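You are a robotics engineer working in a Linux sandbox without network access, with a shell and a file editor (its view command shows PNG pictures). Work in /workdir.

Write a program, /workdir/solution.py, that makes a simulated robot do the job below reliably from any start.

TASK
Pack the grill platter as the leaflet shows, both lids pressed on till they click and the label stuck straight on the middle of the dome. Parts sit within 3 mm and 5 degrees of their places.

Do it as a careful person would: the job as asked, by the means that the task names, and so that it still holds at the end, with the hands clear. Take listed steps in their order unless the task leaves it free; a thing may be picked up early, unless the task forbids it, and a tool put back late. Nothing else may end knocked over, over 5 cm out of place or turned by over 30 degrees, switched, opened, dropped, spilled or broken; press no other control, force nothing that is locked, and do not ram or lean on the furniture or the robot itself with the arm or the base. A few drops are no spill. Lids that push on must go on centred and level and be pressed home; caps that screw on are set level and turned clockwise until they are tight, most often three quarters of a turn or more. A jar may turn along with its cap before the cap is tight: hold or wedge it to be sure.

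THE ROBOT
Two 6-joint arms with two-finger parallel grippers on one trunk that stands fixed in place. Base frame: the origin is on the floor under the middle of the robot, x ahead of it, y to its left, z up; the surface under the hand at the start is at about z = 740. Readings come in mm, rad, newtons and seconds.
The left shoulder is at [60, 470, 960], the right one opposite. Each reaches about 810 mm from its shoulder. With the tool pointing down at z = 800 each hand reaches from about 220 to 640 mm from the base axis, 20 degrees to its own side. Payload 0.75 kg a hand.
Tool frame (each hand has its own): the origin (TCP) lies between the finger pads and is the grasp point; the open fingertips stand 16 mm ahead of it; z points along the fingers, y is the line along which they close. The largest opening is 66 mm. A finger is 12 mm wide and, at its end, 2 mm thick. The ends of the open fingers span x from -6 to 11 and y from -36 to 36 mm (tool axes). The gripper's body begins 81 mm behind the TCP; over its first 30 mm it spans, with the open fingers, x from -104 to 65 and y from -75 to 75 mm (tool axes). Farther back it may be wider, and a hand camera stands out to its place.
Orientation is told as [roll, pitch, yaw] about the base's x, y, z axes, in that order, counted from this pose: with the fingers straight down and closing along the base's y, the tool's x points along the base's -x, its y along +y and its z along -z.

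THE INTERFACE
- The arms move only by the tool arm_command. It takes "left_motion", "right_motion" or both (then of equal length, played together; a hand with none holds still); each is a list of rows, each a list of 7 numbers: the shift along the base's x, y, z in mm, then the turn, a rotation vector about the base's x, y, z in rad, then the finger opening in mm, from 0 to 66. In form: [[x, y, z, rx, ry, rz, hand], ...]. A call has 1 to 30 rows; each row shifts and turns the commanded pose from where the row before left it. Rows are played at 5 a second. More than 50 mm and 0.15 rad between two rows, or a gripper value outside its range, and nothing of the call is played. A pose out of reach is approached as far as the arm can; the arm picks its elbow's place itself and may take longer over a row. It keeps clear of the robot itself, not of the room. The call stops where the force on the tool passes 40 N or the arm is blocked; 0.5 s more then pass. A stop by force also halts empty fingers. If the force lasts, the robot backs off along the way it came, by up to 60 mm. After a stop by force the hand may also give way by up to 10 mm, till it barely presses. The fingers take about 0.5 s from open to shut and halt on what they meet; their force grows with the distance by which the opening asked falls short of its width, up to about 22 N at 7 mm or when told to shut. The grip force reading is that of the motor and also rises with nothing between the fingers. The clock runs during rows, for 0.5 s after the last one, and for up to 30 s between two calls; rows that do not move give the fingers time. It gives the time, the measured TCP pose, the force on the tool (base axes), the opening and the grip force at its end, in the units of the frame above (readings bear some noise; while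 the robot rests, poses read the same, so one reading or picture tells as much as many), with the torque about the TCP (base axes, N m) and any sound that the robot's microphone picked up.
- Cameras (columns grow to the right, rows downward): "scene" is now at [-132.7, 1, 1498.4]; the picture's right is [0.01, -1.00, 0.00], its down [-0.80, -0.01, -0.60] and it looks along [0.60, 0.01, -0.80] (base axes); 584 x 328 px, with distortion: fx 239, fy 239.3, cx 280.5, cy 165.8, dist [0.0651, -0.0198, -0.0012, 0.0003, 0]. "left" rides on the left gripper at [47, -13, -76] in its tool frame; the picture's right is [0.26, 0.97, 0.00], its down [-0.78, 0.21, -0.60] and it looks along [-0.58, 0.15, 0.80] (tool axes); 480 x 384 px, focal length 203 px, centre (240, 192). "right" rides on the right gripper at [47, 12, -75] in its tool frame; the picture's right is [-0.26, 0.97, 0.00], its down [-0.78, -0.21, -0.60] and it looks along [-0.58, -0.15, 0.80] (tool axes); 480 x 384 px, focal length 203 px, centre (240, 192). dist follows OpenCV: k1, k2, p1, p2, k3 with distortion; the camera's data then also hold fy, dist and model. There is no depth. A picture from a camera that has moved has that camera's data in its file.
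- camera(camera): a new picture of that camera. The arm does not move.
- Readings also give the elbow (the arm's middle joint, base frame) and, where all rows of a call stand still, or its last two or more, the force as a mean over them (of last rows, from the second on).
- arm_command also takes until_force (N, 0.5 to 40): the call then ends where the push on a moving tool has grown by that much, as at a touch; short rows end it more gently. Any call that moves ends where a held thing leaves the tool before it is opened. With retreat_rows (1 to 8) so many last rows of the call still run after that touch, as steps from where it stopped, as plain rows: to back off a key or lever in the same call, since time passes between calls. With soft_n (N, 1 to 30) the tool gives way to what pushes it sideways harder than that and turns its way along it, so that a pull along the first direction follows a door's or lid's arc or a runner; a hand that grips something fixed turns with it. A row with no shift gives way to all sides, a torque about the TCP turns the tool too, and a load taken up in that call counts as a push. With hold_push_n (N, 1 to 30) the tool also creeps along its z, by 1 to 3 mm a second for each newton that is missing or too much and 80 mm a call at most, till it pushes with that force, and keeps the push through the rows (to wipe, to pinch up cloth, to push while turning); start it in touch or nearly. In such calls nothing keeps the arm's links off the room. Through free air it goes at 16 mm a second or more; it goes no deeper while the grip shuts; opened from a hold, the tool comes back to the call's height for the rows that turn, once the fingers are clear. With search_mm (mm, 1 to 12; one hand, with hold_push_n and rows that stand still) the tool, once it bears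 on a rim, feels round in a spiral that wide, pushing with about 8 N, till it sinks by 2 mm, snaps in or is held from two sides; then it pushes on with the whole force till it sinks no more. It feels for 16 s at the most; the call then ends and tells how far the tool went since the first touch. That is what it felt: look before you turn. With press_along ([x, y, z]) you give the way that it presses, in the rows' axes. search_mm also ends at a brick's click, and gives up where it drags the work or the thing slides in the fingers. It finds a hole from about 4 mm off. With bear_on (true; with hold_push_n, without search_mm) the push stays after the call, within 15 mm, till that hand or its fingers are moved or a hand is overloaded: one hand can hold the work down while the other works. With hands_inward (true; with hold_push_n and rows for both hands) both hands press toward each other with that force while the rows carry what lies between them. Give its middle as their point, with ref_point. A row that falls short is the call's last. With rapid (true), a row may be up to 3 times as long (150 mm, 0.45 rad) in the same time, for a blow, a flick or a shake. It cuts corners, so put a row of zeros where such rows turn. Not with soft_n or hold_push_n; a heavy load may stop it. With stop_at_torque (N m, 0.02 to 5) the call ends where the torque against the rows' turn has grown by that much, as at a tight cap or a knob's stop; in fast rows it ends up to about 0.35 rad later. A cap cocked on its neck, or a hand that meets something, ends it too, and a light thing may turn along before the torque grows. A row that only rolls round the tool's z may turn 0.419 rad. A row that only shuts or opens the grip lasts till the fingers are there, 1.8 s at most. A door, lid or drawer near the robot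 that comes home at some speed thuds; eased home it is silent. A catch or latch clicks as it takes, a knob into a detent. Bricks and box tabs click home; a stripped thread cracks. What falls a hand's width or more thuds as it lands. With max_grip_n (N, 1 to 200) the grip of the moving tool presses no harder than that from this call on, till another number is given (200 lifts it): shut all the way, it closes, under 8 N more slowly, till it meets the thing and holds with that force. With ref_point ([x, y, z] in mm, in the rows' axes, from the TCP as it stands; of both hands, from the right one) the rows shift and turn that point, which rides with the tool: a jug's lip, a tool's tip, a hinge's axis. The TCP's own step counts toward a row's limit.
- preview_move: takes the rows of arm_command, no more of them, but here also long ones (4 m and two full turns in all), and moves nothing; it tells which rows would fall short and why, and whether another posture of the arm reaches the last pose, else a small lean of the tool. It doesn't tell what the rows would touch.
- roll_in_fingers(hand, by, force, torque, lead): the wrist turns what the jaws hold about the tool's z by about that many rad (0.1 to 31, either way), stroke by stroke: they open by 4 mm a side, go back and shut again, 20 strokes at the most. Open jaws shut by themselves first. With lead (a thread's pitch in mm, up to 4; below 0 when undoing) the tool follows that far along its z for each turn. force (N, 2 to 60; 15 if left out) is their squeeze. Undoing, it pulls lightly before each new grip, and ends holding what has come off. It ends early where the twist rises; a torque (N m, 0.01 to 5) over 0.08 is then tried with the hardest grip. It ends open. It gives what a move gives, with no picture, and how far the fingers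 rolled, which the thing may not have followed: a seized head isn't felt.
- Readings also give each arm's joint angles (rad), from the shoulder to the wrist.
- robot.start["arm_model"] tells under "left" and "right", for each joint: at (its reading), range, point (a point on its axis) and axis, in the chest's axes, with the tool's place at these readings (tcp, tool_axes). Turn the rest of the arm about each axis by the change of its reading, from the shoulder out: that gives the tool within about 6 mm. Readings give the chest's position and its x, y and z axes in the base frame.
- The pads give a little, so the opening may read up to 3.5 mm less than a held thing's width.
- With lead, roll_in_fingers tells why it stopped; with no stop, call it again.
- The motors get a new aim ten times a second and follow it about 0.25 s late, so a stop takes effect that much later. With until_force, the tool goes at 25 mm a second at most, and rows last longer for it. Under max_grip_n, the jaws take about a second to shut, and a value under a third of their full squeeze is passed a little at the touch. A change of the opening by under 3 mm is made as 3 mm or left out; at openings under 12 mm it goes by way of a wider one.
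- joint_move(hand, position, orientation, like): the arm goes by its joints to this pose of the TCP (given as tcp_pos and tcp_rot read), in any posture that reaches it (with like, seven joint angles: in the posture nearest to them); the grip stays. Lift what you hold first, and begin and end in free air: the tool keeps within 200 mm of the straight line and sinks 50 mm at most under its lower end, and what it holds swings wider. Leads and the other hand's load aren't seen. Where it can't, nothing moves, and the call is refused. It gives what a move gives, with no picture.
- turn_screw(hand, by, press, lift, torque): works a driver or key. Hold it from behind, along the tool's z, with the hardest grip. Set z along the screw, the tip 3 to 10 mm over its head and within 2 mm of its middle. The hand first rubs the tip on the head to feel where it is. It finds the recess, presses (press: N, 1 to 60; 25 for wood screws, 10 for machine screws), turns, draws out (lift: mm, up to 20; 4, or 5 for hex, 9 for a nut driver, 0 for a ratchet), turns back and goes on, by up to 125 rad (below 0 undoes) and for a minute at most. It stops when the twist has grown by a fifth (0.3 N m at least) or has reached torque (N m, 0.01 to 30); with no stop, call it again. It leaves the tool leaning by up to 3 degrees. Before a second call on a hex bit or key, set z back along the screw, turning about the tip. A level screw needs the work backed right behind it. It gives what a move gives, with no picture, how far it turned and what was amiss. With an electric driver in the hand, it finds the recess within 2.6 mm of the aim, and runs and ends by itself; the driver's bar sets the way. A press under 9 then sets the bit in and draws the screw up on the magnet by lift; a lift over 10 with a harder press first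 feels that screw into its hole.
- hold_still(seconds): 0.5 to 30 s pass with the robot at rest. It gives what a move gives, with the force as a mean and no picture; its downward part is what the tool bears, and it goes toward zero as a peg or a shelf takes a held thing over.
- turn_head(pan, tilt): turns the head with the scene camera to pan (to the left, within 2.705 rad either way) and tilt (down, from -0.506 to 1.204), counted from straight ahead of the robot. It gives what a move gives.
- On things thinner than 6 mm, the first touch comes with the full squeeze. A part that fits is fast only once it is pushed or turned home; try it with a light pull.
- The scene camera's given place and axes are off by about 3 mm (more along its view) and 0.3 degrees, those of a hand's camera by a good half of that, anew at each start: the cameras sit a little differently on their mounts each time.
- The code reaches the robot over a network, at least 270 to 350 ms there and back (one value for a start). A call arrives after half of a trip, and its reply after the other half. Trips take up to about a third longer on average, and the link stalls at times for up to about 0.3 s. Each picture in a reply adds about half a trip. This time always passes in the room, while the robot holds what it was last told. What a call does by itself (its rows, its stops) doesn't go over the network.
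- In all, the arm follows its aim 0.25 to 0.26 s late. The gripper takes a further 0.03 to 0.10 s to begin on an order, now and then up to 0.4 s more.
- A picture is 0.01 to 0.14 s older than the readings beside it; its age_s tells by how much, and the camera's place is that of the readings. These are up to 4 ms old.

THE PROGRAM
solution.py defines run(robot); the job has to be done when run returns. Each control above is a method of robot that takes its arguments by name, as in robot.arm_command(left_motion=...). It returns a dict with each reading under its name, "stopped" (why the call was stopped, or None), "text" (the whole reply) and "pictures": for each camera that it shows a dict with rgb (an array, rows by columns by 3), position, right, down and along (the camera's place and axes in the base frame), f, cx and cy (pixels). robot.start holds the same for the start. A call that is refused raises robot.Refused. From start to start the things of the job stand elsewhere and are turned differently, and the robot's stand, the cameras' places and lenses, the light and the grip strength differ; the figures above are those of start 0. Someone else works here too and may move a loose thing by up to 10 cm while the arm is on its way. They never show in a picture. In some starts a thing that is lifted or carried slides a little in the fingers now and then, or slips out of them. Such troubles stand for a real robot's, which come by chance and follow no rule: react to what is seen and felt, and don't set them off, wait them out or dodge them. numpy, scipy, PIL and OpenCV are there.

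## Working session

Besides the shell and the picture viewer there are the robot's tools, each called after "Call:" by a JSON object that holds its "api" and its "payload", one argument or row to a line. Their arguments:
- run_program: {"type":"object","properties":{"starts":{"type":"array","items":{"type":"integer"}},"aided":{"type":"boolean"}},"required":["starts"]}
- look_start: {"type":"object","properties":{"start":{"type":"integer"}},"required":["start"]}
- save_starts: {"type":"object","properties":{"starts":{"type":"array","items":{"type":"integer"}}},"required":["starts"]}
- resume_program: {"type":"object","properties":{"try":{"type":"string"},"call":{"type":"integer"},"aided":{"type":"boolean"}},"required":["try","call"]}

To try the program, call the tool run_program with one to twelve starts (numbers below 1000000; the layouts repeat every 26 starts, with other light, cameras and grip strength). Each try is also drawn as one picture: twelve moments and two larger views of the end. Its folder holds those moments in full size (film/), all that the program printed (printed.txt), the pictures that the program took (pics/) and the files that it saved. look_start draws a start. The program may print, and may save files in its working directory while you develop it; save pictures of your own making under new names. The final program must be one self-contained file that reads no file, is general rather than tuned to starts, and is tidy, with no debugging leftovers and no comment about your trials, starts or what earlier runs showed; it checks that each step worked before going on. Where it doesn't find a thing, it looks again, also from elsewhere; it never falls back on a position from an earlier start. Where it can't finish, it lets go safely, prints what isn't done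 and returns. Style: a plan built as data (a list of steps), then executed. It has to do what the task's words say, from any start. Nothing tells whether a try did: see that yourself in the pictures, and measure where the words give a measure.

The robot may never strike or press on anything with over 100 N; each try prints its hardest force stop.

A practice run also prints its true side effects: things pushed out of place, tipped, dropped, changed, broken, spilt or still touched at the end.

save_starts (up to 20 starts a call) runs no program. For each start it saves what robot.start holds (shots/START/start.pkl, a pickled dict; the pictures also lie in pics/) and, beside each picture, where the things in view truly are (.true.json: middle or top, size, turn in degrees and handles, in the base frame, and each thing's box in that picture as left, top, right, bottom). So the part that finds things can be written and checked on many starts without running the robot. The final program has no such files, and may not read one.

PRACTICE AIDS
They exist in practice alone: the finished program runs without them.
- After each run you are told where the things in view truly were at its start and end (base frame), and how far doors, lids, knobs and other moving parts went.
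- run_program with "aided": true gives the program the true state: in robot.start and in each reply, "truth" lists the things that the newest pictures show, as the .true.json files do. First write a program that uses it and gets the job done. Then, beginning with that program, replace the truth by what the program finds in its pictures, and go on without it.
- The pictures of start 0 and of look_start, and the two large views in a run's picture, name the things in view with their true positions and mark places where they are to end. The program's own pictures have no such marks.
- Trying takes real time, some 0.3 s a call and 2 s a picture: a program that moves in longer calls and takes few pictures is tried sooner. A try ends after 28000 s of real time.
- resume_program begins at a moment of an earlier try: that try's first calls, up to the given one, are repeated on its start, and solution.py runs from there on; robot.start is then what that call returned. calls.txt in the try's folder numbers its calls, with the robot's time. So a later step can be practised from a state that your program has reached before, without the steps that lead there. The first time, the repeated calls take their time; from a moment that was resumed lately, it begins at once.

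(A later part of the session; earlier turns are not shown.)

```bash
cd /workdir && cat src/g_grasps.py src/h_moves.py
```

```text
# ---------------------------------------------------------------- choosing grasps

class Grip:
    """How a kind is taken: its width, the opening before, the squeeze, the height of the contact
    and of the lowest fingertip, the turn that leaves it looking the same, and the ways to come at it."""

    def __init__(self, width, opening, force, level, low, period, headings=range(0, 360, 10), rolls=(0,), asides=(0,),
                 release=9):
        self.width, self.opening, self.force, self.release = width, opening, force, release
        self.level, self.low, self.period = level, low, period
        self.headings = np.radians(headings)
        tilts = TILTS if len(headings) > 2 else np.r_[TILTS, -TILTS[1:]]
        self.stances = sorted(itertools.product(tilts, np.radians(rolls), asides), key=self.awkwardness)

    @staticmethod
    def awkwardness(stance):
        return (stance[0] / 0.4) ** 2 + (stance[1] / 0.12) ** 2

    def frame(self, heading, stance, rim):
        """The tool's frame in the thing's, with the fingertips over any rim that stands round it."""
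        tilt, roll, aside = stance
        R = rot_x(roll) @ leaning(0, tilt)
        drop = 6 * abs(R[2, 0]) + self.width / 2 * abs(R[2, 1])
        depth = max(1.0 if roll else 2.0, (self.level - self.low - drop) / -R[2, 2])
        lowest = self.level - drop + depth * R[2, 2]
        contact = np.array([0, aside, self.level + max(0, rim + 1.2 - lowest)])
        return frame(R=rot_z(heading)) @ frame(contact - R @ [3, 0, 16 - depth], R)


TILTS = np.radians([0, 8, 15, 21, 27, 32, 37, 41, 44, 47])
GRIPS = {
    "plain patty": Grip(51.5, 66, 4.5, 13, 6.5, math.pi / 2),
    "cheese patty": Grip(51.5, 66, 4.5, 13, 6.5, math.pi / 2),
    "sausage": Grip(24, 39, 4.5, 11, 6.0, math.pi, (0, 180), (0, -7, 7, -14, 14, -20, 20)),
    "butter cup": Grip(49, 66, 4.5, 29, 17, 0),
    "cup lid": Grip(56, 66, 6.0, 8, 2.5, 0),
    "dome": Grip(24, 56, 15.0, 56, 47.5, math.pi, (90, 270), asides=(-99, 99), release=20),
}
NO_WAY = 1000.0


def strain(arm, T):
    """How ill a tool frame suits an arm."""
    stretch = max(arm.chain.stretch(T), arm.chain.stretch(shifted(T, 70 * UP)))
    q = arm.chain.solve(T) if stretch < 0.975 else None
    if not arm.chain.allows(q, 0.045):
        return NO_WAY
    to_limit = np.minimum(q - arm.chain.limits[:, 0], arm.chain.limits[:, 1] - q)
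    return (max(0, stretch - 0.9) / 0.05) ** 2 + (np.maximum(0, 1 - to_limit / 0.25) ** 2).sum() * 3 + (
        q[5] / 2.5) ** 4 + 0.3 * max(0, 0.5 - abs(q[4])) / 0.1


def crowding(T, gap, blocks):
    """How near the hand comes to other things."""
    fingers = room_around(apply(T, finger_shell(gap)), blocks).min()
    body = room_around(apply(T, HAND_SHELL), blocks).min()
    if fingers < -0.5 or body < 5:
        return NO_WAY
    return max(0, 1 - fingers / 4) * 4 + max(0, 1 - body / 18) * 6


def rim_around(world, thing, T):
    """The height of the pocket's rim that stands round a thing at that frame, if any."""
    x, y, z = apply(inv(world.the("tray").pose), T[:3, 3])
    if abs(x) > 150 or abs(y) > 110 or z > TRAY_FLOOR + 3:
        return -10.0
    return SLOT_RIM if thing.kind == "sausage" else RING_RIM


class Leg:
    """One carry: an arm, its grasp, and the turn about the upright with which the thing is set down."""

    def __init__(self, cost=NO_WAY, arm=None, grasp=None, turn=0.0):
        self.cost, self.arm, self.grasp, self.turn = cost, arm, grasp, turn


def best_leg(world, arm, thing, source, goal):
    """The easiest way for one arm to take a thing from one frame to another."""
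    grip = GRIPS[thing.kind]
    if max(norm(T[:2, 3] - arm.chain.shoulder[:2]) for T in (source, goal)) > 735:
        return Leg()
    source = frame(source[:3, 3], rot_z(yaw_of(source)))
    blocks, rim = world.blocks(thing), rim_around(world, thing, source)
    turns = np.arange(0, 6.28, grip.period or math.radians(10))
    best = Leg()
    for stance in grip.stances:
        lean = grip.awkwardness(stance)
        if lean >= best.cost:
            break
        costs = {}

        def cost_at(end, heading):
            key = (end is goal, round(math.degrees(heading)) % 360)
            if key not in costs:
                T = end @ grip.frame(heading, stance, rim)
                cost = strain(arm, T)
                if lean + cost < best.cost:
                    cost += crowding(T, grip.width + 7 if end is goal else grip.opening, blocks)
                costs[key] = cost
            return costs[key]

        for heading in grip.headings:
            if lean + cost_at(source, heading) < best.cost:
                for turn in turns:
                    turned = wrap(yaw_of(goal) + turn - yaw_of(source))
                    cost = lean + cost_at(source, heading) + cost_at(goal, heading + turn) + 0.5 * abs(turned)
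                    cost += 2.0 * bool(turn and thing.kind.endswith("patty"))
                    if cost < best.cost:
                        best = Leg(cost, arm, grip.frame(heading, stance, rim), turn)
    return best


def waysides(world, thing):
    """Free, level places where a thing may be set down for the other hand, the most suitable first."""
    radius = 62 if thing.kind == "sausage" else 40
    rim = np.vstack([outline(r, r, r, 0, 10)[0] for r in (radius, radius / 2, 1)])
    blocks = world.blocks(thing)
    tray = world.the("tray").pose
    nearest = min((apply(board.pose, board.body)[:, 0].min() for board in world.things if "board" in board.kind),
                  default=tray[0, 3] - 150)
    places = [(np.array([x, y, z]), fuss) for x in np.arange(nearest + 40, tray[0, 3] + 80, 15)
              for y in range(-180, 181, 15) for z, fuss in ((TABLE + 8, 0), (TABLE, 60 if GRIPS[thing.kind].period else 0))]
    if thing.kind.endswith("patty"):
        places += [(apply(tray, [*pocket, TRAY_FLOOR]), 25) for pocket in ROUND_POCKETS]
    found = []
    for place, fuss in places:
        far = max(norm(place[:2] - arm.chain.shoulder[:2]) for arm in world.arms)
        in_pocket = fuss == 25
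        if far < 715 and room_around(place + rim * (0.6 if in_pocket else 1) + UP * 6, blocks).min() > 4:
            if room_around(place + rim * 0.7, blocks).max() < 1:
                found.append((max(far, 600) + fuss + 0.1 * norm(place - thing.place), place))
    chosen = []
    for _, place in sorted(found, key=lambda pair: pair[0]):
        if len(chosen) < 6 and all(norm(place - other) > 35 for other in chosen):
            chosen.append(place)
    return chosen


def next_leg(world, thing, goal):
    """The cost of the way to a goal, its first carry, and the frame at which that ends if it is a wayside."""
    direct = min((best_leg(world, arm, thing, thing.pose, goal) for arm in world.arms), key=lambda leg: leg.cost)
    best = (direct.cost, direct, None)
    if direct.cost > 9:
        giver = min(world.arms, key=lambda arm: norm(thing.place - arm.chain.shoulder))
        for place in waysides(world, thing):
            stop = frame(place, goal[:3, :3])
            first = best_leg(world, giver, thing, thing.pose, stop)
            if first.cost < best[0]:
                cost = first.cost + best_leg(world, world.other(giver), thing, stop, goal).cost + 4
                best = min(best, (cost, first, stop), key=lambda way: way[0])
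            if best[0] < 12:
                break
    return best


def touching(world, spots, *without, spins=(0,)):
    """How the shut fingertips best come down on some spots: the cost, the arm, and its frame at the first."""
    blocks, best = world.blocks(*without), (NO_WAY, None, None)
    for tilt, spin, arm in itertools.product(np.r_[TILTS, 0.87, 0.92], np.radians(spins), world.arms):
        for aside in np.radians(np.arange(-40, 41, 8)):
            R = leaning(bearing(arm.chain.shoulder, spots[0]) + aside, tilt) @ rot_z(spin)
            frames = [frame(spot + UP * (6 * abs(R[2, 0]) + 2 * abs(R[2, 1])) - R @ TIP, R) for spot in spots]
            cost = (tilt / 0.4) ** 2 + 0.3 * abs(aside) + 0.3 * abs(spin)
            if cost < best[0]:
                cost += max(strain(arm, T) for T in frames)
            if cost < best[0]:
                cost += max(crowding(shifted(T, 2 * UP), 0, blocks) for T in frames)
            if cost < best[0]:
                best = (cost, arm, frames[0])
    return best


def best_drag(world, thing, goal):
    """How a fingertip best draws a thing to where a hand can take it: the cost, the arm, its frame and the shift."""
    blocks, foot = world.blocks(thing), thing.body[thing.body[:, 2] == 0] + 7.5 * UP
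    top = thing.place + UP * thing.body[:, 2].max()
    room = min(7, room_around(thing.place + foot, blocks).min()) - 0.5
    shifts = [length * rot_z(heading)[:, 0] for heading in np.radians(np.arange(120, 241, 20)) for length in (50, 90)]
    shifts = [shift for shift in shifts if all(
        room_around(thing.place + foot + shift * t, blocks).min() > room for t in np.linspace(0, 1, 8))]
    takes = [min(best_leg(world, arm, thing, shifted(thing.pose, shift), goal).cost for arm in world.arms)
             for shift in shifts]
    best = (NO_WAY, None, None, None)
    for take, shift in sorted(zip(takes, shifts), key=lambda pair: pair[0])[:4]:
        spots = [top + shift * (7 / norm(shift) + t) for t in (0, 0.5, 1)]
        cost, arm, T = touching(world, spots, thing, spins=range(-90, 91, 30))
        best = min(best, (0.5 * cost + take, arm, T, shift), key=lambda way: way[0])
    return best


# ---------------------------------------------------------------- picking and placing

PADS = np.array([3.0, 0.0, 12.0])


def grasp_on(thing, grasp):
    """The tool's frame for a grasp, which keeps its lean even if the thing is not quite level."""
    T = level(thing.pose) @ grasp
    return shifted(T, apply(thing.pose @ grasp, PADS) - apply(T, PADS))


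def expect(world, arm, thing, spans=WIDE):
    """Looks at a thing that should be in view."""
    if not world.look(arm, spans).agrees(thing, share=0.45):
        raise lose(thing, "isn't where it should be")


def pick(world, arm, thing, grasp):
    """Takes a thing with the given grasp and lifts it clear."""
    grip = GRIPS[thing.kind]
    over = UP * min(40, thing.body[:, 2].max() + 8)
    world.rest(world.other(arm))
    arm.opening = grip.opening
    world.travel(arm, shifted(grasp_on(thing, grasp), over + 42 * UP))
    thing.unsettle(RESTING * 3)
    expect(world, arm, thing)
    arm.line_to(shifted(grasp_on(thing, grasp), over), pace=15)
    thing.unsettle(RESTING)
    expect(world, arm, thing)
    goal = grasp_on(thing, grasp)
    arm.settle_at(shifted(goal, over), PADS, within=2.0, height=8, tries=2)
    arm.ease_to(goal, PADS)
    if arm.settle_at(goal, PADS, within=1.5, height=1.2, tries=3) > 4 or arm.miss(goal, PADS)[2] < -3.5:
        raise lose(thing, "didn't come between the fingers")
    arm.grip(0, grip.force, rows=3)
    if abs(arm.gap - grip.width + 2) > 4.5:
        raise lose(thing, f"let the fingers shut to {arm.gap:.0f} mm")
    take_up(arm, thing, grasp)
    world.rise(arm, 35)
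    check_in_hand(world, arm)


def take_up(arm, thing, grasp):
    """Notes that the fingers have shut on a thing, which has brought it to their middle."""
    local = inv(arm.pose) @ thing.pose
    local[1, 3] -= apply(local @ grasp, PADS)[1]
    thing.origin, arm.held = level(thing.pose), thing
    thing.put(local, [0.7, 0.4, 0.7, 0.01, 0.02, 0.01], arm)


def still_holds(arm):
    return arm.held.kind == "label" or arm.gap > GRIPS[arm.held.kind].width - 9


def check_in_hand(world, arm, spans=WIDE):
    """Looks how the thing sits in the fingers now, for it may have slid."""
    thing, belief = arm.held, world.belief
    view = world.view_from(arm)
    if not still_holds(arm):
        raise Trouble(f"the {thing.kind} has left the fingers")
    before, x, cov = thing.local, belief.x.copy(), belief.cov.copy()
    thing.unsettle([0.8, 0.3, 0.8, 0.01, 0.06, 0.01])
    belief.cov[thing.part, thing.part][:3, :3] += np.outer(arm.pose[2, :3], arm.pose[2, :3]) * 4 ** 2
    fit = world.fit_to(arm, view, spans)
    moved = np.linalg.norm(apply(thing.local, thing.body) - apply(before, thing.body), axis=1).mean()
    if not fit.agrees(thing, least=8, share=0.4):
        belief.x, belief.cov = x, cov
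        thing.unsettle([8, 0.5, 8, 0.02, 0.25, 0.02])
        fit = world.fit_to(arm, view, WIDEST)
    elif moved < 2.5:
        belief.x, belief.cov = x, cov
        thing.unsettle([0.25, 0.1, 0.25, 0.002, 0.006, 0.002])
        fit = world.fit_to(arm, view, spans)
    if not fit.agrees(thing, least=8, share=0.4):
        thing.put(before, [2, 0.5, 2, 0.01, 0.05, 0.01], arm)
        raise Trouble(f"the {thing.kind} doesn't sit right in the fingers")
    return fit


def carry(world, arm, goal):
    """Brings the held thing through the air; the wide dome goes level and keeps off the back of the table."""
    thing = arm.held
    if thing.kind != "dome":
        world.travel(arm, goal @ inv(thing.local), room=15, pace=30)
        return
    start = shifted(thing.pose, UP * max(0, TABLE + 62 - thing.place[2]))
    way = gap_between(start, shifted(goal, UP * max(0, TABLE + 62 - goal[2, 3])))
    frames = [nudged(start, way * t) for t in np.linspace(0, 1, 9)]
    far = np.array([apply(T, thing.body)[:, 0].max() for T in frames])
    excess = np.maximum(0, far - np.linspace(far[0], far[-1], len(far)))
    arm.line_to(*[shifted(T, [-back, 0, 0]) @ inv(thing.local) for T, back in zip(frames, excess)], pace=25)


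def let_go(world, arm, height):
    """Opens the fingers on a thing that stands at that height, and lifts them off it."""
    thing, arm.held = arm.held, None
    T = level(thing.pose)
    T[2, 3] = height
    thing.put(T, RESTING * [2.5, 2.5, 1, 1, 1, 3])
    arm.grip(arm.gap + GRIPS[thing.kind].release, rows=2)
    for _ in range(3):
        if arm.gap > arm.opening - 2.5:
            break
        # The fingertips are caught inside a rim: ease them in, lift them a little and open again.
        opening = arm.opening
        arm.grip(arm.gap - 3)
        world.rise(arm, 3)
        arm.grip(opening, rows=2)
    world.rise(arm, thing.body[:, 2].max() + 25)


def place(world, arm, goal):
    """Sets the held thing down at the frame that goal() gives, steering by the hand's camera."""
    thing, tray = arm.held, world.the("tray")

    def tool_at(height):
        return shifted(goal(), UP * height) @ inv(thing.local)

    rim = rim_around(world, thing, goal())
    clear = 3 + max(rim, 6)
    carry(world, arm, shifted(goal(), 45 * UP))
    world.unsettle_tray(2.0)
    if not check_in_hand(world, arm).agrees(tray, share=0.4) and norm(goal()[:2, 3] - tray.place[:2]) < 140:
        raise lose(tray, "isn't where it should be")
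    arm.line_to(tool_at(clear + 3), pace=12)
    for _ in range(4):
        check_in_hand(world, arm, NARROW)
        foot = thing.local[:3, 3]
        off = norm(arm.miss(tool_at(clear), foot)[:2])
        arm.settle_at(tool_at(clear), foot, height=4)
        if off < 2.0:
            break
    low = max(0, rim + 1.2 - apply(inv(thing.local), finger_shell(arm.gap))[:, 2].min())
    arm.ease_to(tool_at(low), foot)
    arm.settle_at(tool_at(low), foot, within=1.2, height=1.5, tries=3)
    if low > 2:
        check_in_hand(world, arm, NARROW)
        arm.settle_at(tool_at(low), thing.local[:3, 3], within=1.2, height=2, tries=3)
    if not still_holds(arm):
        raise Trouble(f"the {thing.kind} has left the fingers")
    let_go(world, arm, goal()[2, 3])
    world.unsettle_tray(0.4)
    if thing.kind == "cup lid":
        thing.unsettle([0, 0, 0.7, 0.05, 0.05, 0])
    expect(world, arm, thing)


def put_back(world, arm):
    """Returns the held thing to where it was taken from."""
    thing = arm.held
    carry(world, arm, shifted(thing.origin, 40 * UP))
    down = shifted(thing.origin, 2 * UP) @ inv(thing.local)
    arm.line_to(down, pace=12)
    arm.settle_at(down, PADS, within=3)
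    let_go(world, arm, thing.origin[2, 3])


def drag(world, arm, thing, T, shift):
    """Draws a thing over the table with the shut fingertips, which touch its top at the given frame."""
    lever, end = T[:3, 3] - thing.place, thing.place + shift

    def tool_at(height):
        return frame(thing.place + lever + UP * height, T[:3, :3])

    world.rest(world.other(arm))
    arm.opening = 0
    world.travel(arm, tool_at(50))
    thing.unsettle(RESTING * 3)
    expect(world, arm, thing)
    for _ in range(5):
        if norm(end - thing.place) < 15:
            break
        stroke = (end - thing.place) * min(1, 32 / norm(end - thing.place))
        arm.line_to(tool_at(10), pace=12)
        arm.settle_at(tool_at(3), TIP, within=3, height=3)
        arm.press(tool_at(0), TIP, 2.5)
        arm.line_to(shifted(tool_at(0), stroke), pace=6, push=5)
        world.rise(arm, 30)
        guesses = [shifted(thing.pose, stroke * share) for share in (0.1, 0.4, 0.7, 1.0)]
        if not world.look_among(arm, thing, guesses, RESTING * 6).agrees(thing, share=0.45):
            raise lose(thing, "didn't follow the fingertips")


def bring(world, thing, goal, tolerance, anew=False):
    """Gets a thing to the frame that goal() gives, by way of the other hand if need be."""
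    if thing.holder:
        put_back(world, thing.holder)
    for k in range(6):
        if (k or not anew) and norm(thing.place[:2] - goal()[:2, 3]) < tolerance and tilt_of(thing.pose) < 0.09:
            return
        cost, leg, stop = next_leg(world, thing, goal())
        if thing.kind == "cup lid" and cost > 7 and thing not in world.contents():
            dearness, arm, T, shift = best_drag(world, thing, goal())
            if dearness < min(cost, NO_WAY / 2):
                drag(world, arm, thing, T, shift)
                continue
        if cost >= NO_WAY:
            raise Trouble(f"no hand can bring the {thing.kind} to its place")
        end = goal if stop is None else (lambda: stop)
        pick(world, leg.arm, thing, leg.grasp)
        place(world, leg.arm, lambda: end() @ frame(R=rot_z(leg.turn)))
    raise Trouble(f"the {thing.kind} won't sit in its place")


# ---------------------------------------------------------------- pressing

def come_over(world, thing, spot):
    """Brings the shut fingertips over a spot of a thing; gives the arm and its axes' frame for touching it."""
    cost, arm, T = touching(world, [apply(thing.pose, spot)], thing)
    if cost >= NO_WAY:
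        raise Trouble(f"no hand can press on the {thing.kind}")
    touch = inv(thing.pose) @ T
    world.rest(world.other(arm))
    arm.opening = 0
    world.travel(arm, shifted(T, 45 * UP))
    world.unsettle_tray(1.0)
    expect(world, arm, thing)
    arm.line_to(shifted(thing.pose @ touch, 10 * UP), pace=12)
    world.look(arm, NARROW)
    return arm, touch


def press_home(world, lid):
    """Presses on the middle of a lid, harder and harder; tells whether it clicked."""
    clicks = world.link.clicks
    arm, touch = come_over(world, lid, UP * lid.body[:, 2].max())
    arm.settle_at(shifted(lid.pose @ touch, 3 * UP), TIP, within=1.5, height=2.5)
    for force in (2, 5, 8, 11, 14, 17, 20, 23):
        if arm.press(lid.pose @ touch, TIP, force) or world.link.clicks > clicks or arm.reading("contact_force")[2] > 36:
            break
    world.rise(arm, 50)
    world.unsettle_tray(1.0)
    return world.link.clicks > clicks
```

```bash
cd /workdir && cat src/i_label.py src/j_plan.py; ls dev; cat dev/fl.py dev/x.sh dev/from.sh dev/none.py dev/build.sh
```

```text
# ---------------------------------------------------------------- the label

def pinch(spot, heading, pitch, flip):
    """The tool's frame in the label's: the fingertips at a spot, one over the other, pointing down by pitch degrees."""
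    R = leaning(math.radians(heading), math.radians(90 - pitch)) @ rot_z(flip * math.pi / 2)
    return frame(spot - R @ TIP, R)


def by_corner(back=0, up=0, pitch=0):
    return pinch(np.array([32, -24 - back, up]), 90, pitch, 1)


def by_end(back=0, up=0, pitch=0):
    return pinch(np.array([-31 - back, 0, up]), 0, pitch, -1)


def planar(point, yaw):
    return frame((point[0], point[1], 0), rot_z(yaw))


def grasp_of(local):
    """The left tool's frame in the label's, had the label no droop."""
    return planar(apply(inv(local), TIP), yaw_of(inv(local) @ inv(by_end()))) @ by_end(-31)


FOLD = 14.2
PEELING = ((20, 4), (35, 6), (50, 10), (60, 16), (60, 26), (60, 40), (50, 60), (20, 80), (0, 90))
MEETING = frame((470, 0, 930), rot_z(-math.pi / 4) @ rot_x(-0.3) @ rot_y(0.3))
LAYING_PITCH = math.radians(43)
DABS = [(x, y * k) for x, k in ((0, 1), (28, -1), (-28, 1)) for y in (-23, 0, 23)]


def peel_label(world):
    """Pinches the label's free corner with the right hand and rolls it off the feeder."""
    arm, label, feeder = world.right, world.the("label"), world.the("feeder")
    world.rest(world.left)
    arm.opening = 20
    label.unsettle(RESTING * 3)
    if not world.look_at(arm, label.place, 170).agrees(label):
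        raise lose(feeder, "doesn't show its label")
    world.travel(arm, level(label.pose) @ by_corner(66, 40, 20))
    if world.look(arm).denies(label):
        raise lose(feeder, "isn't where it should be")
    arm.line_to(level(label.pose) @ by_corner(31, 3, 20), pace=15)
    world.look(arm, NARROW)
    start = level(label.pose)
    arm.settle_at(start @ by_corner(31, 3, 20), TIP, within=2, height=2)
    arm.line_to(start @ by_corner(0, 3, 20), pace=8)
    arm.settle_at(start @ by_corner(0, 3, 20), TIP)
    arm.grip(0, 200, rows=3)
    grasp = inv(start) @ arm.pose
    label.origin, arm.held = start, label
    label.put(inv(by_corner()), [3, 2, 3, 0.15, 0.1, 0.15], arm)
    for angle, up in PEELING:
        arm.line_to(shifted(start, UP * up) @ hinged((FOLD, 0, 0), rot_y(-math.radians(angle))) @ grasp, pace=8)


def pass_label(world):
    """Passes the label to the left hand, which takes it by the end that it will lay it with."""
    giver, taker, label = world.right, world.left, world.the("label")
    world.travel(giver, MEETING @ inv(label.local), pace=30)
    taker.opening = 30
    world.travel(taker, label.pose @ by_end(70, 60, 35))
    if not world.look(taker, WIDEST).agrees(label, share=0.4):
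        raise Trouble("the label isn't in the right hand")
    taker.line_to(label.pose @ by_end(35, 10, 20), pace=15)
    world.look(taker, NARROW)
    taker.line_to(label.pose @ by_end(0, 0, 10), pace=8)
    taker.settle_at(label.pose @ by_end(0, 0, 10), TIP, within=1.5)
    taker.grip(0, 200, rows=3)
    away = label.pose[:3, :3] @ [50, -50, 0]
    pinched = inv(grasp_of(inv(taker.pose) @ label.pose))
    giver.held, taker.held = None, label
    label.put(pinched, [3, 2, 3, 0.15, 0.1, 0.15], taker)
    giver.grip(24, rows=2)
    giver.line_to(shifted(giver.pose, away), pace=8)
    taker.line_to(MEETING @ inv(pinched))
    if not world.look_at(giver, label.place, 170, WIDEST).agrees(label, share=0.4):
        raise Trouble("the label isn't in the left hand")
    seen = inv(grasp_of(label.local))
    slid = np.linalg.norm(apply(seen, label.body) - apply(pinched, label.body), axis=1).max() > 5
    label.put(seen if slid else pinched, [1, 1, 1, 0.1, 0.02, 0.1], taker)


def lay_label(world):
    """Lets the label's free end down on the dome, slides it to the middle, and presses its fold on."""
    arm, label, dome = world.left, world.the("label"), world.the("dome")
    grasp, mend = grasp_of(label.local), np.eye(4)

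    def goal():
        return dome.pose @ frame(UP * DOME_TOP)

    def tool_at(height):
        """The tool's frame with the fold so high over the dome, and the label's far edge kept in its place."""
        free = 42.5 + FOLD
        ahead = free - math.sqrt(free ** 2 - min(height, 42) ** 2)
        return goal() @ mend @ frame((ahead, 0, height)) @ hinged((-FOLD, 0, 0), rot_y(LAYING_PITCH)) @ grasp

    def lies_off(height):
        """Looks how the label's far end lies; gives how far it is off, and the mend that would set that right."""
        arm.settle_at(tool_at(height), middle, within=0.8, height=2, stiffness=80)
        world.unsettle_tray(1.0)
        label.put(goal() @ hinged((42.5, 0, 0), rot_y(height / 70)), [4, 4, 0.3, 0.005, 0.08, 0.06],
                  about=apply(goal(), (42.5, 0, 0)))
        if not world.look(world.right).agrees(label, share=0.4):
            raise Trouble("the label doesn't lie on the dome")
        world.look(arm, NARROW)
        seen = inv(goal()) @ label.pose
        off = planar(apply(seen, (42.5, 0, 0)), yaw_of(seen)) @ frame((-42.5, 0, 0))
        lag = inv(goal()) @ arm.pose @ inv(tool_at(height)) @ goal()
        lag = planar(apply(lag, (0, 0, 0)), yaw_of(lag))
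        return max(norm(off[:2, 3]), abs(yaw_of(off)) * 45), inv(off) @ lag @ mend

    middle = apply(inv(tool_at(5)), goal()[:3, 3])
    world.right.opening = 66
    world.rest(world.right)
    world.travel(arm, tool_at(75), pace=30)
    world.unsettle_tray(2.0)
    expect(world, arm, world.the("tray"))
    world.look_at(world.right, apply(goal(), (20, 0, 0)), 200)
    arm.settle_at(tool_at(50), middle, within=1.5, height=3, stiffness=80)
    label.flat_from = FOLD
    for last in (False, False, False, True):
        arm.line_to(*[tool_at(height) for height in (42, 34, 26, 18)], pace=8)
        for _ in range(3):
            off, mend = lies_off(18)
            if off < 1.2:
                break
        for height in (18, 13, 9):
            arm.settle_at(tool_at(height), middle, within=0.8, height=2, stiffness=80)
        off, mended = lies_off(5)
        if off < 1.6 or last:
            break
        arm.line_to(*[tool_at(height) for height in (18, 26, 34, 42, 54)], pace=8)
        mend = mended
    T = arm.pose
    for force in (0.5, 2, 4):
        arm.press(shifted(T, -5 * UP), apply(inv(grasp), (-FOLD, 0, 0)), force)
    T = shifted(arm.pose, 4 * UP)
    arm.drive([arm.q])
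    arm.held, arm.opening, label.flat_from = None, 12, -math.inf
    label.put(goal(), [2, 2, 0.3, 0.005, 0.005, 0.03])
    arm.ease_to(T, TIP)
    back = shifted(T, goal()[:3, :3] @ [-16, 0, 1])
    arm.line_to(back, back @ frame((0, 0, -25)), pace=5)
    world.rise(arm, 50)


def stick_label(world):
    label = world.the("label")
    if label.origin is None:
        peel_label(world)
    if world.right.held:
        pass_label(world)
    lay_label(world)


def smooth_label(world):
    """Dabs the label down all over, and measures how it lies."""
    label = world.the("label")
    arm, touch = come_over(world, label, np.zeros(3))
    for x, y in DABS:
        T = level(label.pose) @ frame((x, y, 0)) @ touch
        arm.line_to(shifted(T, 7 * UP), pace=12)
        arm.press(T, TIP, 4)
        world.rise(arm, 10)
    world.rise(arm, 60)


# ---------------------------------------------------------------- the steps

def find_parts(world):
    """Finds everything with the head's camera, then sets each hand's camera right by looking at it."""
    world.survey()
    tray = world.the("tray")
    for arm, kind in ((world.left, "sausage"), (world.right, "cheese patty")):
        goods = np.mean([thing.place for thing in world.all(kind)], 0)
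        world.look_at(arm, (goods + tray.place) / 2, 300, WIDEST)
        if not world.look_at(arm, (goods + tray.place) / 2, 200).agrees(tray):
            raise lose(tray, "isn't where it should be")
        world.rest(arm)


def pack(world, kind, pocket):
    """Puts one thing of a kind into a pocket of the tray."""
    tray, contents = world.the("tray"), world.contents()

    def urgency(thing):
        if thing not in contents:
            return -1 if thing.holder else norm(thing.place - world.left.chain.shoulder) + 300
        away = {each: norm(apply(inv(tray.pose), thing.place)[:2] - each) for each in LEAFLET[kind]}
        packed = min(away.values()) < min(6, away[pocket])
        return math.inf if packed else away[pocket]

    bring(world, min(world.all(kind), key=urgency), lambda: tray.pose @ frame((*pocket, TRAY_FLOOR)), 2.6)


def close(world, kind, under, seat):
    """Puts a lid on and presses it home."""
    lid, base = world.the(kind), world.the(under)
    for anew in (False, True):
        bring(world, lid, lambda: base.pose @ seat, 3.5, anew)
        if press_home(world, lid):
            return lid.fix_to(base, seat)
    raise Trouble(f"the {kind} didn't click")


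PLAN = [
    ("find the parts", find_parts),
    *[("pack a plain patty", pack, "plain patty", pocket) for pocket in PLAIN_POCKETS],
    *[("pack a cheese patty", pack, "cheese patty", pocket) for pocket in CHEESE_POCKETS],
    *[("pack a sausage", pack, "sausage", pocket) for pocket in LONG_POCKETS],
    ("put the butter cup in the middle", pack, "butter cup", (0, 0)),
    ("close the butter cup", close, "cup lid", "butter cup", LID_SEAT),
    ("close the dome", close, "dome", "tray", DOME_SEAT),
    ("stick the label on", stick_label),
    ("smooth the label", smooth_label),
]


def free_hands(world):
    """Notes what has left the fingers, opens the empty ones and lifts the hands off the work."""
    for arm in world.arms:
        arm.grip(arm.opening)
        if arm.held and not still_holds(arm):
            thing, arm.held = arm.held, None
            thing.put(frame([*thing.place[:2], TABLE], rot_z(yaw_of(thing.pose))), RESTING * 10)
            thing.lost = True
        if not arm.held and arm.opening < arm.gap - 5:
            arm.grip(arm.gap + 10, rows=2)
        room = room_around(apply(arm.pose, world.shell(arm, arm.gap)), world.blocks()).min()
        if room < 40:
            world.rise(arm, 55 - max(room, 0))


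def attempt(world, name, action, *arguments, tries=5):
    """Carries out a step; after a mishap, takes stock and tries again."""
    for k in range(tries):
        try:
            if k:
                free_hands(world)
                world.survey()
            action(world, *arguments)
            return True
        except (Trouble, world.link.robot.Refused) as trouble:
            print(f"Trying to {name}: {trouble}")
    return False


def withdraw(world):
    """Sets down whatever is still held and takes the hands away."""
    if any(arm.held for arm in world.arms) or world.wanting():
        free_hands(world)
    for arm in world.arms:
        if arm.held and arm.held.kind != "label":
            put_back(world, arm)
        world.rest(arm)


def run(robot):
    world = World(robot)
    left_to_do = list(PLAN)
    while left_to_do and attempt(world, *left_to_do[0]):
        left_to_do.pop(0)
    try:
        withdraw(world)
    except (Trouble, robot.Refused) as trouble:
        print(f"The hands couldn't be taken away: {trouble}")
    print("Not done: " + "; ".join(step[0] for step in left_to_do) if left_to_do else "The platter is packed.")
a1.py
a10.py
a2.py
a3.py
a4.py
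a5.py
a6.py
a7.py
a8.py
a9.py
build.sh
calls.py
cams0.pkl
crop.py
d1.py
e1.py
e2.py
e3.py
e4.py
e5.py
ed.py
exp1.py
exp10.py
exp11.py
exp12.py
exp13.py
exp14.py
exp15.py
exp2.py
exp3.py
exp4.py
exp5.py
exp6.py
exp7.py
exp8.py
exp9.py
fit.py
fl.py
from.py
from.sh
hand.pkl
kin.py
l1.py
l2.py
lab.py
masks.pkl
mont.py
none.py
off.py
p1.py
pic.py
rec.py
rp.py
s1.py
score.py
t.py
t10.py
t11.py
t12.py
t13.py
t14.py
t15.py
t16.py
t17.py
t18.py
t19.py
t2.py
t20.py
t21.py
t22.py
t23.py
t24.py
t25.py
t26.py
t27.py
t28.py
t29.py
t3.py
t4.py
t5.py
t6.py
t7.py
t8.py
t9.py
trace.py
v1.py
views006.pkl
w0.py
w1.py
x.sh
x2.py
xlib.py
# library: re-fit recorded looks with the current source
import sys,os
exec(open('/workdir/dev/off.py').read()); exec(open('/workdir/dev/w1.py').read())
class Run:
    def __init__(s,name):
        s.dir=name if '/' in name else sorted(glob.glob('/workdir/runs/%s*'%name))[0]; s.log=pickle.load(open(s.dir+'/log.pkl','rb')); s.fits={}
        files=sorted(glob.glob(s.dir+'/pics/*.png')); n={c:[f for f in files if f.endswith(c+'.png')] for c in('scene','left','right')}; s.pics={}
        for i,(nm,kw,rep) in list(enumerate(s.log))[::-1]:
            for c in rep.get('pictures',{}):
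                if n[c]: s.pics[i,c]=n[c].pop()
        if os.path.exists(s.dir+'/fits.pkl'):
            f=open(s.dir+'/fits.pkl','rb')
            while True:
                try: a,sp,d=pickle.load(f)
                except EOFError: break
                s.fits.setdefault(d['at'],[]).append((a,sp,d))
    def picture(s,i,c): return dict(s.log[i][2]['pictures'][c],rgb=cv2.imread(s.pics[i,c])[...,::-1].copy())
    def truth(s,i): return {(KN.get(t['name'],t['name']),k):t for k,t in enumerate(s.log[i][2].get('truth') or [])}
    def setup(s,i,k=-1):
        import copy
        a,sp,d=s.fits[i][k]; w=restore(FakeRobot(s.log[0][2]),copy.deepcopy(d)); arm=getattr(w,a)
        for t in w.things: t.body=KINDS[t.kind][0]
        w.link.picture=lambda c:s.picture(i,c)
        for e in w.arms: e.read=lambda:None
        return w,arm,w.view_from(arm),sp
def overlay(f,sc=1.5,mp=None,crop=None,text='',things=None):
    v=f.view; im=(255*np.clip(v.rgb[...,::-1]/255.,0,1)**.8).astype(np.uint8)
    if mp: m=v.maps[mp]; im=np.repeat((255*(m-m.min())/(m.max()-m.min())).astype(np.uint8)[...,None],3,2)
    im=cv2.resize(im,None,fx=sc,fy=sc,interpolation=cv2.INTER_CUBIC)
    def dot(uv,c):
        for u in ((uv+.5)*sc-.5):
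            if 0<=u[0]<im.shape[1]-2 and 0<=u[1]<im.shape[0]-2: im[int(u[1]+.5):int(u[1]+.5)+1+(sc>2),int(u[0]+.5):int(u[0]+.5)+1+(sc>2)]=c
    for t in things or f.things:
        for g in thing_edges(v,t,2): uv,d=v.project(g[1]); dot(uv[d>15],(0,255,255))
        for local,n,px,sh,_ in f.measure(t,2)[0]: dot(px,(255,0,255))
    im=im[::-1,::-1].copy()
    if crop: x,y,w,h=[int(c*sc) for c in crop]; im=im[y:y+h,x:x+w].copy()
    cv2.putText(im,text,(3,14),0,.5,(0,255,255)); return im
#!/bin/bash
# x.sh exp [state.pkl]
cd /workdir; cat dev/w1.py dev/trace.py $1 > /tmp/e.py
[ -n "$2" ] && python3 -c "import zlib,base64;print('BLOB=%r'%base64.b64encode(zlib.compress(open('$2','rb').read())))" >> /tmp/e.py
dev/build.sh dev /tmp/e.py
#!/bin/bash
# from.sh state.pkl k0 [k1] [tries]
cd /workdir; (cat dev/from.py; echo "K0,K1,TRIES=$2,${3:-99},${4:-1}") > /tmp/f.py; dev/x.sh /tmp/f.py $1
python3 -c "import pickle;print('at',pickle.load(open('$1','rb')).get('at'))"

#!/bin/bash
# build.sh            final program
# build.sh dev [exp]  with the recorder (and an experiment's run)
cd /workdir
cat src/[a-z]_*.py > solution.py
if [ -n "$1" ]; then [ -n "$2" ] && cat $2 >> solution.py; cat dev/rec.py >> solution.py; fi
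python3 -m py_compile solution.py && wc -l solution.py
```

```bash
cd /workdir && cat dev/d1.py; sed -n 1,60p dev/w1.py; cat dev/trace.py; tail -n 60 runs/037_start15/trace.txt | cut -c1-260
```

```text
exec(open('/workdir/dev/fl.py').read())
import re
ims=[]
for r in ('037_start9','037_start12'):
    R=Run(r)
    tr=open(R.dir+'/trace.txt').read(); a=int(re.search(r'(\d+) LAY_LABEL',tr)[1]); b=int(re.search(r'(\d+) STEP 15',tr)[1]); c=int(re.search(r'(\d+) SET dome',tr)[1])
    idx=([i for i in sorted(R.fits) if a<i<b and R.fits[i][0][0]=='right'][-1],[i for i in sorted(R.fits) if i>b][0],c,[i for i in sorted(R.fits) if i<c][-1])
    for i in idx:
        w,arm,v,sp=R.setup(i,0); f=w.fit_to(arm,v,sp); dome=w.the('dome')
        P=min([apply(dome.pose,[[x,0,55]]) for x in(-99,99)],key=lambda p:norm(p-v.pose[:3,3])); uv=v.project(P)[0][0]; c=(v.size-uv).round().astype(int)
        ims.append(overlay(f,2.6,None,(int(np.clip(c[0]-88,0,480-176)),int(np.clip(c[1]-90,0,384-210)),176,210),'%s %d'%(r,i),[dome]))
sheet(ims,4)


KN={'platter tray':'tray','cheese-topped patty':'cheese patty','beef sausage':'sausage','clear dome lid':'dome','platter label':'label','label feeder':'feeder'}
def tpose(t): return frame([t['centre'][0],t['centre'][1],t['foot_top_z'][0]],rot_z(math.radians(t['yaw'])))
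def truth_things(w,truth,sp=.4):
    for t in truth:
        k=KN.get(t['name'],t['name']); T=tpose(t)
        if k=='feeder': continue
        if k=='label': k='feeder'; T=T@inv(LABEL_ON_FEEDER)
        th=Thing(k,w.belief); th.put(T,RESTING*sp); w.things.append(th)
def tr(robot,*names):
    for t in robot.truth:
        if any(n in t['name'] for n in names): print('   truth',t['name'],t['centre'],t['size'],t['yaw'],t['tilt'],t['foot_top_z'])
def save(w,fn='state.pkl'):
    """dev only: keep the belief for resume_program"""
    d=dict(x=w.belief.x,cov=w.belief.cov,arms={a.name:{k:v for k,v in a.__dict__.items() if k not in('link','belief','chain','held')} for a in w.arms},chains={a.name:a.chain.__dict__ for a in w.arms},
      things=[({k:v for k,v in t.__dict__.items() if k not in('belief','holder','body')},t.holder and t.holder.name) for t in w.things],held={a.name:a.held and w.things.index(a.held) for a in w.arms})
    d['at']=len(w.link.robot.log)-1
    if fn is None: return d
    pickle.dump(d,open(fn,'wb'))
def load(robot,blob):
    import base64,zlib
    w=restore(robot,pickle.loads(zlib.decompress(base64.b64decode(blob)))); w.link.call('hold_still',seconds=0.5)
    for a in w.arms: a.read()
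    return w
def restore(robot,d):
    w=World.__new__(World); w.link=Link(robot); w.belief=Belief(); w.things=[]
    for n in('left','right'):
        a=Arm.__new__(Arm); a.__dict__.update(d['arms'][n]); a.link,a.belief,a.held=w.link,w.belief,None; a.chain=Chain.__new__(Chain); a.chain.__dict__.update(d['chains'][n]); setattr(w,n,a)
    w.arms=(w.left,w.right)
    for dd,holder in d['things']:
        t=Thing(dd['kind'],w.belief); t.__dict__.update(dd); t.holder=holder and getattr(w,holder); w.things.append(t)
    for a in w.arms:
        if d['held'][a.name] is not None: a.held=w.things[d['held'][a.name]]
    w.belief.x,w.belief.cov=d['x'],d['cov']
    return w


_ff=open('fits.pkl','wb')
_tf=open('trace.txt','w',1)
def say(*a): print(*a,file=_tf)
def _trace():
    print=say
    g=globals()
    def n(w): return len(w.link.robot.log)-1
    fit0=World.fit_to
    def fit_to(w,a,*A,**K):
        pickle.dump((a.name,A[1],save(w,None)),_ff); _ff.flush()
        b=a.pose; f=fit0(w,a,*A,**K); d=gap_between(b,a.pose)
        out='%d look %s'%(n(w),a.name[0]); out+=' %s %s'%(d[:3],np.degrees(d[3:]))
        out+=' '+' '.join('%s%d/%d'%(t.kind[:3],*f.support[t]) for t in f.support if t and f.support[t][1]>=10 and (t is a.held or t.kind in('tray','dome','label','cup lid') or f.support[t][0]<.6*f.support[t][1]))
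        l=w.all('label')
        if l and l[0].origin is not None and l[0].holder is None:
            o=inv(w.the('dome').pose)@l[0].pose; t={KN.get(t['name']):t for t in w.link.robot.truth or []}
            out+=' LABEL %s %.1f tilt %.0f'%(apply(o,(42.5,0,0))[:2]-42.5*rot_z(yaw_of(o))[:2,0],np.degrees(yaw_of(o)),np.degrees(tilt_of(o)))+' '.join(str([t[k]['centre'],t[k]['yaw'],t[k]['foot_top_z'][1]]) for k in('label','dome') if k in t)
        print(' ',out); return f
    World.fit_to=fit_to
    ease0=Arm.ease_to
    def ease(a,T,point=(0,0,0),*A,**K):
        m=a.miss(T,point); ease0(a,T,point,*A,**K); print('   ',len(a.link.robot.log)-1,'ease',m,'->',a.miss(T,point),'%.1fdeg'%np.degrees(norm(gap_between(a.pose,T)[3:])))
    Arm.ease_to=ease
    press0=Arm.press
    def press(a,T,point,f):
        r=press0(a,T,point,f); print('   ',len(a.link.robot.log)-1,'press',f,'miss',a.miss(T,point),'F',a.reading('contact_force'),'clicks',a.link.clicks,r or ''); return r
    Arm.press=press
    def err(w,th):
        c=[t for t in (w.link.robot.truth or []) if KN.get(t['name'],t['name'])==th.kind]
        if not c: return ''
        t=min(c,key=lambda t:norm(np.array(t['centre'])-th.place)); return 'truth %s z%s yaw %.0f tilt %s'%(np.array(t['centre'][:2])-th.place[:2],t['foot_top_z'],t['yaw'],t['tilt'])
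    g['err']=err
    pick0=pick
    def pick1(w,a,th,G):
        T=th.pose@G; print(n(w),'PICK',a.name,th.kind,th.place,'tilt %.0f'%np.degrees(tilt_of(T)),'stretch %.3f'%a.chain.stretch(T)); pick0(w,a,th,G)
        d=gap_between(inv(G),th.local); print('   held gap %.1f'%a.gap,d[:3],np.degrees(d[3:]),err(w,th))
    g['pick']=pick1
    drag0=drag
    def drag1(w,a,th,T,s):
        p=th.place; print(n(w),'DRAG',a.name,p,s,'tilt %.0f'%np.degrees(tilt_of(T))); drag0(w,a,th,T,s); print('   went',th.place-p,err(w,th))
    g['drag']=drag1
    place0=place
    def place1(w,a,goal):
        th=a.held; place0(w,a,goal); print(n(w),'SET',th.kind,'off',th.place-goal()[:3,3],err(w,th),'| tray',err(w,w.the('tray'))[:20])
    g['place']=place1
    settle0=World.settle
    def settle(w,th,m,yaw):
        settle0(w,th,m,yaw); print('  ',n(w),'found',th.kind,th.place,'%.0f'%np.degrees(yaw),err(w,th))
    World.settle=settle
    t0=Trouble.__init__
    def t1(s,*a): t0(s,*a); print('TROUBLE',*a)
    Trouble.__init__=t1
    at0=attempt
    def at1(w,name,*A,**K):
        k=[i for i,s in enumerate(PLAN) if s[0]==name and (A[0] is not pack or s[3]==A[2])][0]; save(w,'state%02d.pkl'%k)
        print(n(w),'STEP',k,name,'t',w.link.readings['t']); return at0(w,name,*A,**K)
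    g['attempt']=at1
    for nm in('peel_label','pass_label','lay_label','press_home'):
        def wrap_(f0,nm):
            def f(w,*A):
                save(w,'state_%s.pkl'%nm); print(n(w),nm.upper(),'t',w.link.readings['t']); return f0(w,*A)
            return f
        g[nm]=wrap_(g[nm],nm)
_trace()
347 PICK left cup lid [525.3  -6.8 739.9] tilt 32 stretch 0.920
  352 look l [ -0.2  -0.2   1.6] [ -0.1   0.1   0.0] tra49/51 cup81/103
  354 look l [ -0.4  -0.4   0.3] [  0.0   0.1  -0.0] tra35/43 cup85/109
    355 ease [ -0.7  -1.4 -18.7] -> [ -1.0   0.7   0.0] 0.5deg
  358 look l [  0.1   0.2   0.1] [  0.0   0.0   0.0] tra47/49 cup90/90
  358 look l [  0.1   0.2   0.1] [  0.0   0.0   0.0] tra53/55 cup90/90
   held gap 55.9 [  0.9  -0.0  -0.6] [  0.1   0.2   0.3] truth [ -3.9  -1.8] z[771.0, 782.0] yaw -116 tilt 0
  360 look l [ -0.2  -0.3  -0.8] [ -0.0   0.0  -0.0] tra152/175 cup89/90
  360 look l [ -0.1  -0.3  -0.8] [ -0.0  -0.0  -0.0] tra151/175 cup90/90
  362 look l [  0.3  -0.4   0.0] [ -0.1  -0.1  -0.0] tra131/149 cup85/91
  362 look l [  0.3  -0.4   0.0] [ -0.1  -0.1   0.0] tra132/150 cup83/90
    363 ease [ -0.9   1.6   0.0] -> [ -0.6   0.1  -0.1] 0.4deg
    364 ease [ -0.6   0.1 -12.2] -> [ -2.6   0.8  -2.8] 0.5deg
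    365 ease [ -2.6   0.8  -2.8] -> [ -2.3   0.5  -2.2] 0.9deg
    366 ease [ -2.3   0.5  -2.2] -> [ -1.8   0.3  -1.8] 0.3deg
    367 ease [ -1.8   0.3  -1.8] -> [ -1.9  -0.2  -1.5] 0.6deg
  370 look l [ -0.2   0.1  -0.2] [  0.0   0.1  -0.1] tra218/243 cup109/109
370 SET cup lid off [  1.3   0.3   0.5] truth [ -1.4  -2.4] z[769.0, 780.0] yaw -130 tilt 0 | tray truth [ -1.9  -2.6] 
370 PRESS_HOME t 872.8
  372 look l [  0.7   1.0  -0.7] [ -0.0   0.0   0.0] tra314/324 cup69/69
  374 look l [  0.0  -0.1  -0.3] [ -0.0   0.0  -0.0] tra217/224 cup73/73
    375 ease [ -0.0  -1.6  -4.3] -> [ -0.9   0.3  -0.9] 0.5deg
    376 press 2 miss [  0.4  -0.9   0.8] F [ -4.7   2.5   0.9] clicks 0 
    377 press 5 miss [  0.5  -1.2   1.5] F [ -1.6   1.0  10.3] clicks 0 
    378 press 8 miss [  0.5  -1.2   1.7] F [ -2.4   1.9  14.1] clicks 0 
    379 press 11 miss [  0.5  -1.3   1.8] F [  0.1  -0.4  18.6] clicks 0 
    380 press 14 miss [  0.8  -1.4   2.9] F [ -2.7   2.1  19.1] clicks 1 
381 STEP 13 close the dome t 899.3
381 PICK left dome [460.6 536.6 740.0] tilt 0 stretch 0.835
  384 look l [ -0.3   0.9  -2.5] [  0.2   0.2   0.1] tra177/191 cup27/29 dom137/200
  386 look l [ -0.2   0.2  -0.0] [ -0.0   0.0  -0.0] tra180/201 cup30/32 dom163/224
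    387 ease [  1.2   0.6 -37.8] -> [  0.4  -0.4  -0.1] 0.1deg
  390 look l [  0.1   0.3  -0.3] [ -0.0  -0.0   0.1] tra113/136 dom89/180
   held gap 22.4 [ -2.8   1.3   6.2] [ -1.3  -3.9   0.8] truth [ -0.1  -0.3] z[774.0, 838.0] yaw 2 tilt 0
  392 look l [ -0.2   0.5  -2.4] [  0.2   0.1   0.0] tra61/61 cup89/90 dom131/180
  394 look l [ -0.4  -0.4   1.3] [ -0.2   0.1  -0.0] tra81/81 che7/22 cup109/110 dom130/181
  394 look l [ -0.3  -0.4   1.3] [ -0.2   0.1  -0.0] tra81/81 che7/22 cup109/110 dom128/181
    395 ease [  0.9  -0.9   0.0] -> [ -1.1   0.1  -0.2] 0.6deg
    396 ease [ -1.1   0.1   0.0] -> [  1.0  -1.0  -0.1] 0.2deg
    397 ease [  1.0  -1.0   0.0] -> [  0.4  -0.7  -0.4] 0.3deg
    398 ease [  0.4  -0.7 -12.9] -> [ -1.1   0.6  -2.7] 0.2deg
    399 ease [ -1.1   0.6  -2.7] -> [ -2.2   0.6  -1.7] 0.5deg
    400 ease [ -2.2   0.6  -1.7] -> [ -1.4   0.3  -1.7] 0.3deg
    401 ease [ -1.4   0.3  -1.7] -> [ -1.2  -0.1  -1.0] 0.4deg
  404 look l [  0.8  -0.3  -0.4] [ -0.3  -0.2  -0.1] tra88/88 cup69/78 dom150/183
404 SET dome off [  1.9   1.3   0.0] truth [ -0.6  -1.8] z[758.0, 828.0] yaw 84 tilt 2 | tray truth [ -2.7   0.5] 
404 PRESS_HOME t 950.8
  406 look l [  0.4   0.5  -0.4] [  0.2  -0.1  -0.1] tra50/50 lab40/57 cup83/84 dom131/308
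TROUBLE the dome isn't where it should be
  417 look l [  0.1   0.6  -0.3] [  0.1   0.0  -0.2] tra129/129 pla16/39 cup59/60
  420 look l [  0.3   0.0  -1.1] [ -0.1   0.1   0.0] tra135/145
  423 look l [ -0.2   0.8  -0.0] [  0.2   0.0  -0.0] tra120/121 pla4/10 cup45/45
  427 look r [  0.4  -0.6  -0.8] [ -0.1   0.1   0.2] tra46/71 lab90/92
  430 look r [  1.1  -0.2   0.1] [ -0.1  -0.3  -0.0] tra56/61 sau12/25 cup23/32
  433 look r [  0.5   0.3   0.8] [  0.1  -0.1  -0.3] lab86/87
TROUBLE not found: dome
   443 found dome [708.4  89.9 740.0] 91 truth [-181.4 111.1] z[758.0, 828.0] yaw 84 tilt 2
TROUBLE no hand can bring the dome to its place
TROUBLE no hand can bring the dome to its place
TROUBLE no hand can bring the dome to its place
```

```bash
cd /workdir && cat dev/score.py; cat dev/fit.py; tail -n 12 dev/fl.py; ls runs | tail -n 40
```

```text
# score.py run.. : errors of the last known truth of aided runs;  score.py - : paste "truly, at the end" lines
import sys,glob,pickle,re,numpy as np
def rz(a): a=np.radians(a); return np.array([[np.cos(a),-np.sin(a)],[np.sin(a),np.cos(a)]])
def wrap(a,p): return (a+p/2)%p-p/2
P={'plain patty':[(-104,70),(-104,-70),(104,0)],'cheese-topped patty':[(-104,0),(104,70),(104,-70)],'beef sausage':[(0,y) for y in(86.5,50.7,-50.7,-86.5)],'butter cup':[(0,0)],'cup lid':[(0,0)],'clear dome lid':[(0,0)],'platter label':[(0,0)]}
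def score(T):
    tr=[t for t in T if t[0]=='platter tray']
    if not tr: return 'no tray'
    _,c,yaw=tr[0]; out=[]; bad=[]
    for k,ps in P.items():
        s=[]
        for n,p,y in T:
            if n!=k: continue
            l=rz(-yaw)@(np.array(p[:2])-c[:2]); d=min(np.linalg.norm(l-q) for q in ps); a=wrap(y-yaw,90 if 'patty' in k else 360 if 'label' in k else 180)
            if 'cup' in k: a=0
            s.append('%.1f/%d'%(d,round(a))+('' if k in('plain patty','cheese-topped patty','beef sausage') else '@%d'%p[2]))
            if d>3 or (abs(a)>5 and k!='plain patty'): bad.append(k.split()[-1])
        out.append(k.split()[0][:3]+('' if 'patty' in k else k.split()[-1][:3])+' '+' '.join(s))
    return ' | '.join(out)+'  BAD %s'%bad*bool(bad)
if sys.argv[1]=='-':
    for line in sys.stdin:
        T=[(m[0].strip(),np.array(eval(m[1])),float(m[2])) for m in re.findall(r'(?:: |; )([a-z\- ]+) middle (\[[^\]]*\]), turned (-?[\d.]+)',line)]
        if T: print(score(T))
else:
  for a in sys.argv[1:]:
    for r in sorted(glob.glob('/workdir/runs/%s*'%a)):
        log=pickle.load(open(r+'/log.pkl','rb')); tr=[e[2]['truth'] for e in log if e[2].get('truth')]
        if tr: print(r.split('/')[-1],score([(t['name'],np.array(t['centre']),t['yaw']) for t in tr[-1]]))
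# fit.py run cols scale [map=red] [cx,y,w,h] [-p] idx.. : re-fit and draw (-p: the prior)
exec(open('/workdir/dev/fl.py').read()); A=sys.argv[1:]; R=Run(A[0]); ims=[]; mp=crop=None
for a in A[3:]:
    if a.startswith('map='): mp=a[4:] or None
    elif a[0]=='c': crop=list(map(int,a[1:].split(','))) if a[1:] else None
    elif a.isdigit():
        a=str(min(R.fits,key=lambda i:abs(i-int(a)-.1))); w,arm,v,sp=R.setup(int(a)); f=w.fit_to(arm,v,(sp if '-p' not in A else ()))
        print(a,' '.join('%s%d/%d'%(t.kind[:3],*f.support[t]) for t in f.support if f.support[t][1]>5)); ims.append(overlay(f,float(A[2]),mp,crop,a))
sheet(ims,int(A[1]),'/workdir/pics/m.png')
    v=f.view; im=(255*np.clip(v.rgb[...,::-1]/255.,0,1)**.8).astype(np.uint8)
    if mp: m=v.maps[mp]; im=np.repeat((255*(m-m.min())/(m.max()-m.min())).astype(np.uint8)[...,None],3,2)
    im=cv2.resize(im,None,fx=sc,fy=sc,interpolation=cv2.INTER_CUBIC)
    def dot(uv,c):
        for u in ((uv+.5)*sc-.5):
            if 0<=u[0]<im.shape[1]-2 and 0<=u[1]<im.shape[0]-2: im[int(u[1]+.5):int(u[1]+.5)+1+(sc>2),int(u[0]+.5):int(u[0]+.5)+1+(sc>2)]=c
    for t in things or f.things:
        for g in thing_edges(v,t,2): uv,d=v.project(g[1]); dot(uv[d>15],(0,255,255))
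        for local,n,px,sh,_ in f.measure(t,2)[0]: dot(px,(255,0,255))
    im=im[::-1,::-1].copy()
    if crop: x,y,w,h=[int(c*sc) for c in crop]; im=im[y:y+h,x:x+w].copy()
    cv2.putText(im,text,(3,14),0,.5,(0,255,255)); return im
012_start0
013_start0
014_start1
014_start19
015_start22
016_start0
017_start1
018_start1
018_start5
019_start1
020_start1
021_start1
022_start1
023_start11
024_start11
025_start11
026_start11
027_start11
028_start11
029_start11
030_start0
031_start0
032_start0
033_start0
034_start0
035_start1
035_start2
035_start3
035_start4
035_start5
035_start6
036_start2
037_start10
037_start12
037_start13
037_start14
037_start15
037_start16
037_start7
037_start9
```

```bash
cd /workdir && python3 dev/fit.py 037_start15 3 1.3 386 390 392 394 404 406
```

```text
386 tra183/204 fee31/31 pla11/11 pla29/33 che39/46 che7/9 che16/19 sau23/25 sau25/25 sau13/15 cup34/44 dom163/224
390 tra113/136 fee32/32 pla28/33 che16/17 sau17/19 sau22/22 dom89/180
392 tra61/61 pla51/51 pla23/28 che12/16 che42/52 sau49/49 sau61/62 cup119/124 dom131/180
394 tra81/81 pla53/53 che13/16 che7/22 sau34/35 sau49/49 cup142/151 dom128/181
404 tra88/88 pla47/47 pla38/44 pla23/23 che14/16 che58/66 sau50/50 sau13/13 sau56/56 cup104/108 dom150/185
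406 tra49/49 fee28/39 lab42/57 pla29/42 pla39/39 che84/84 che82/88 che14/14 sau44/44 sau15/16 sau70/70 cup105/111 dom140/309
```

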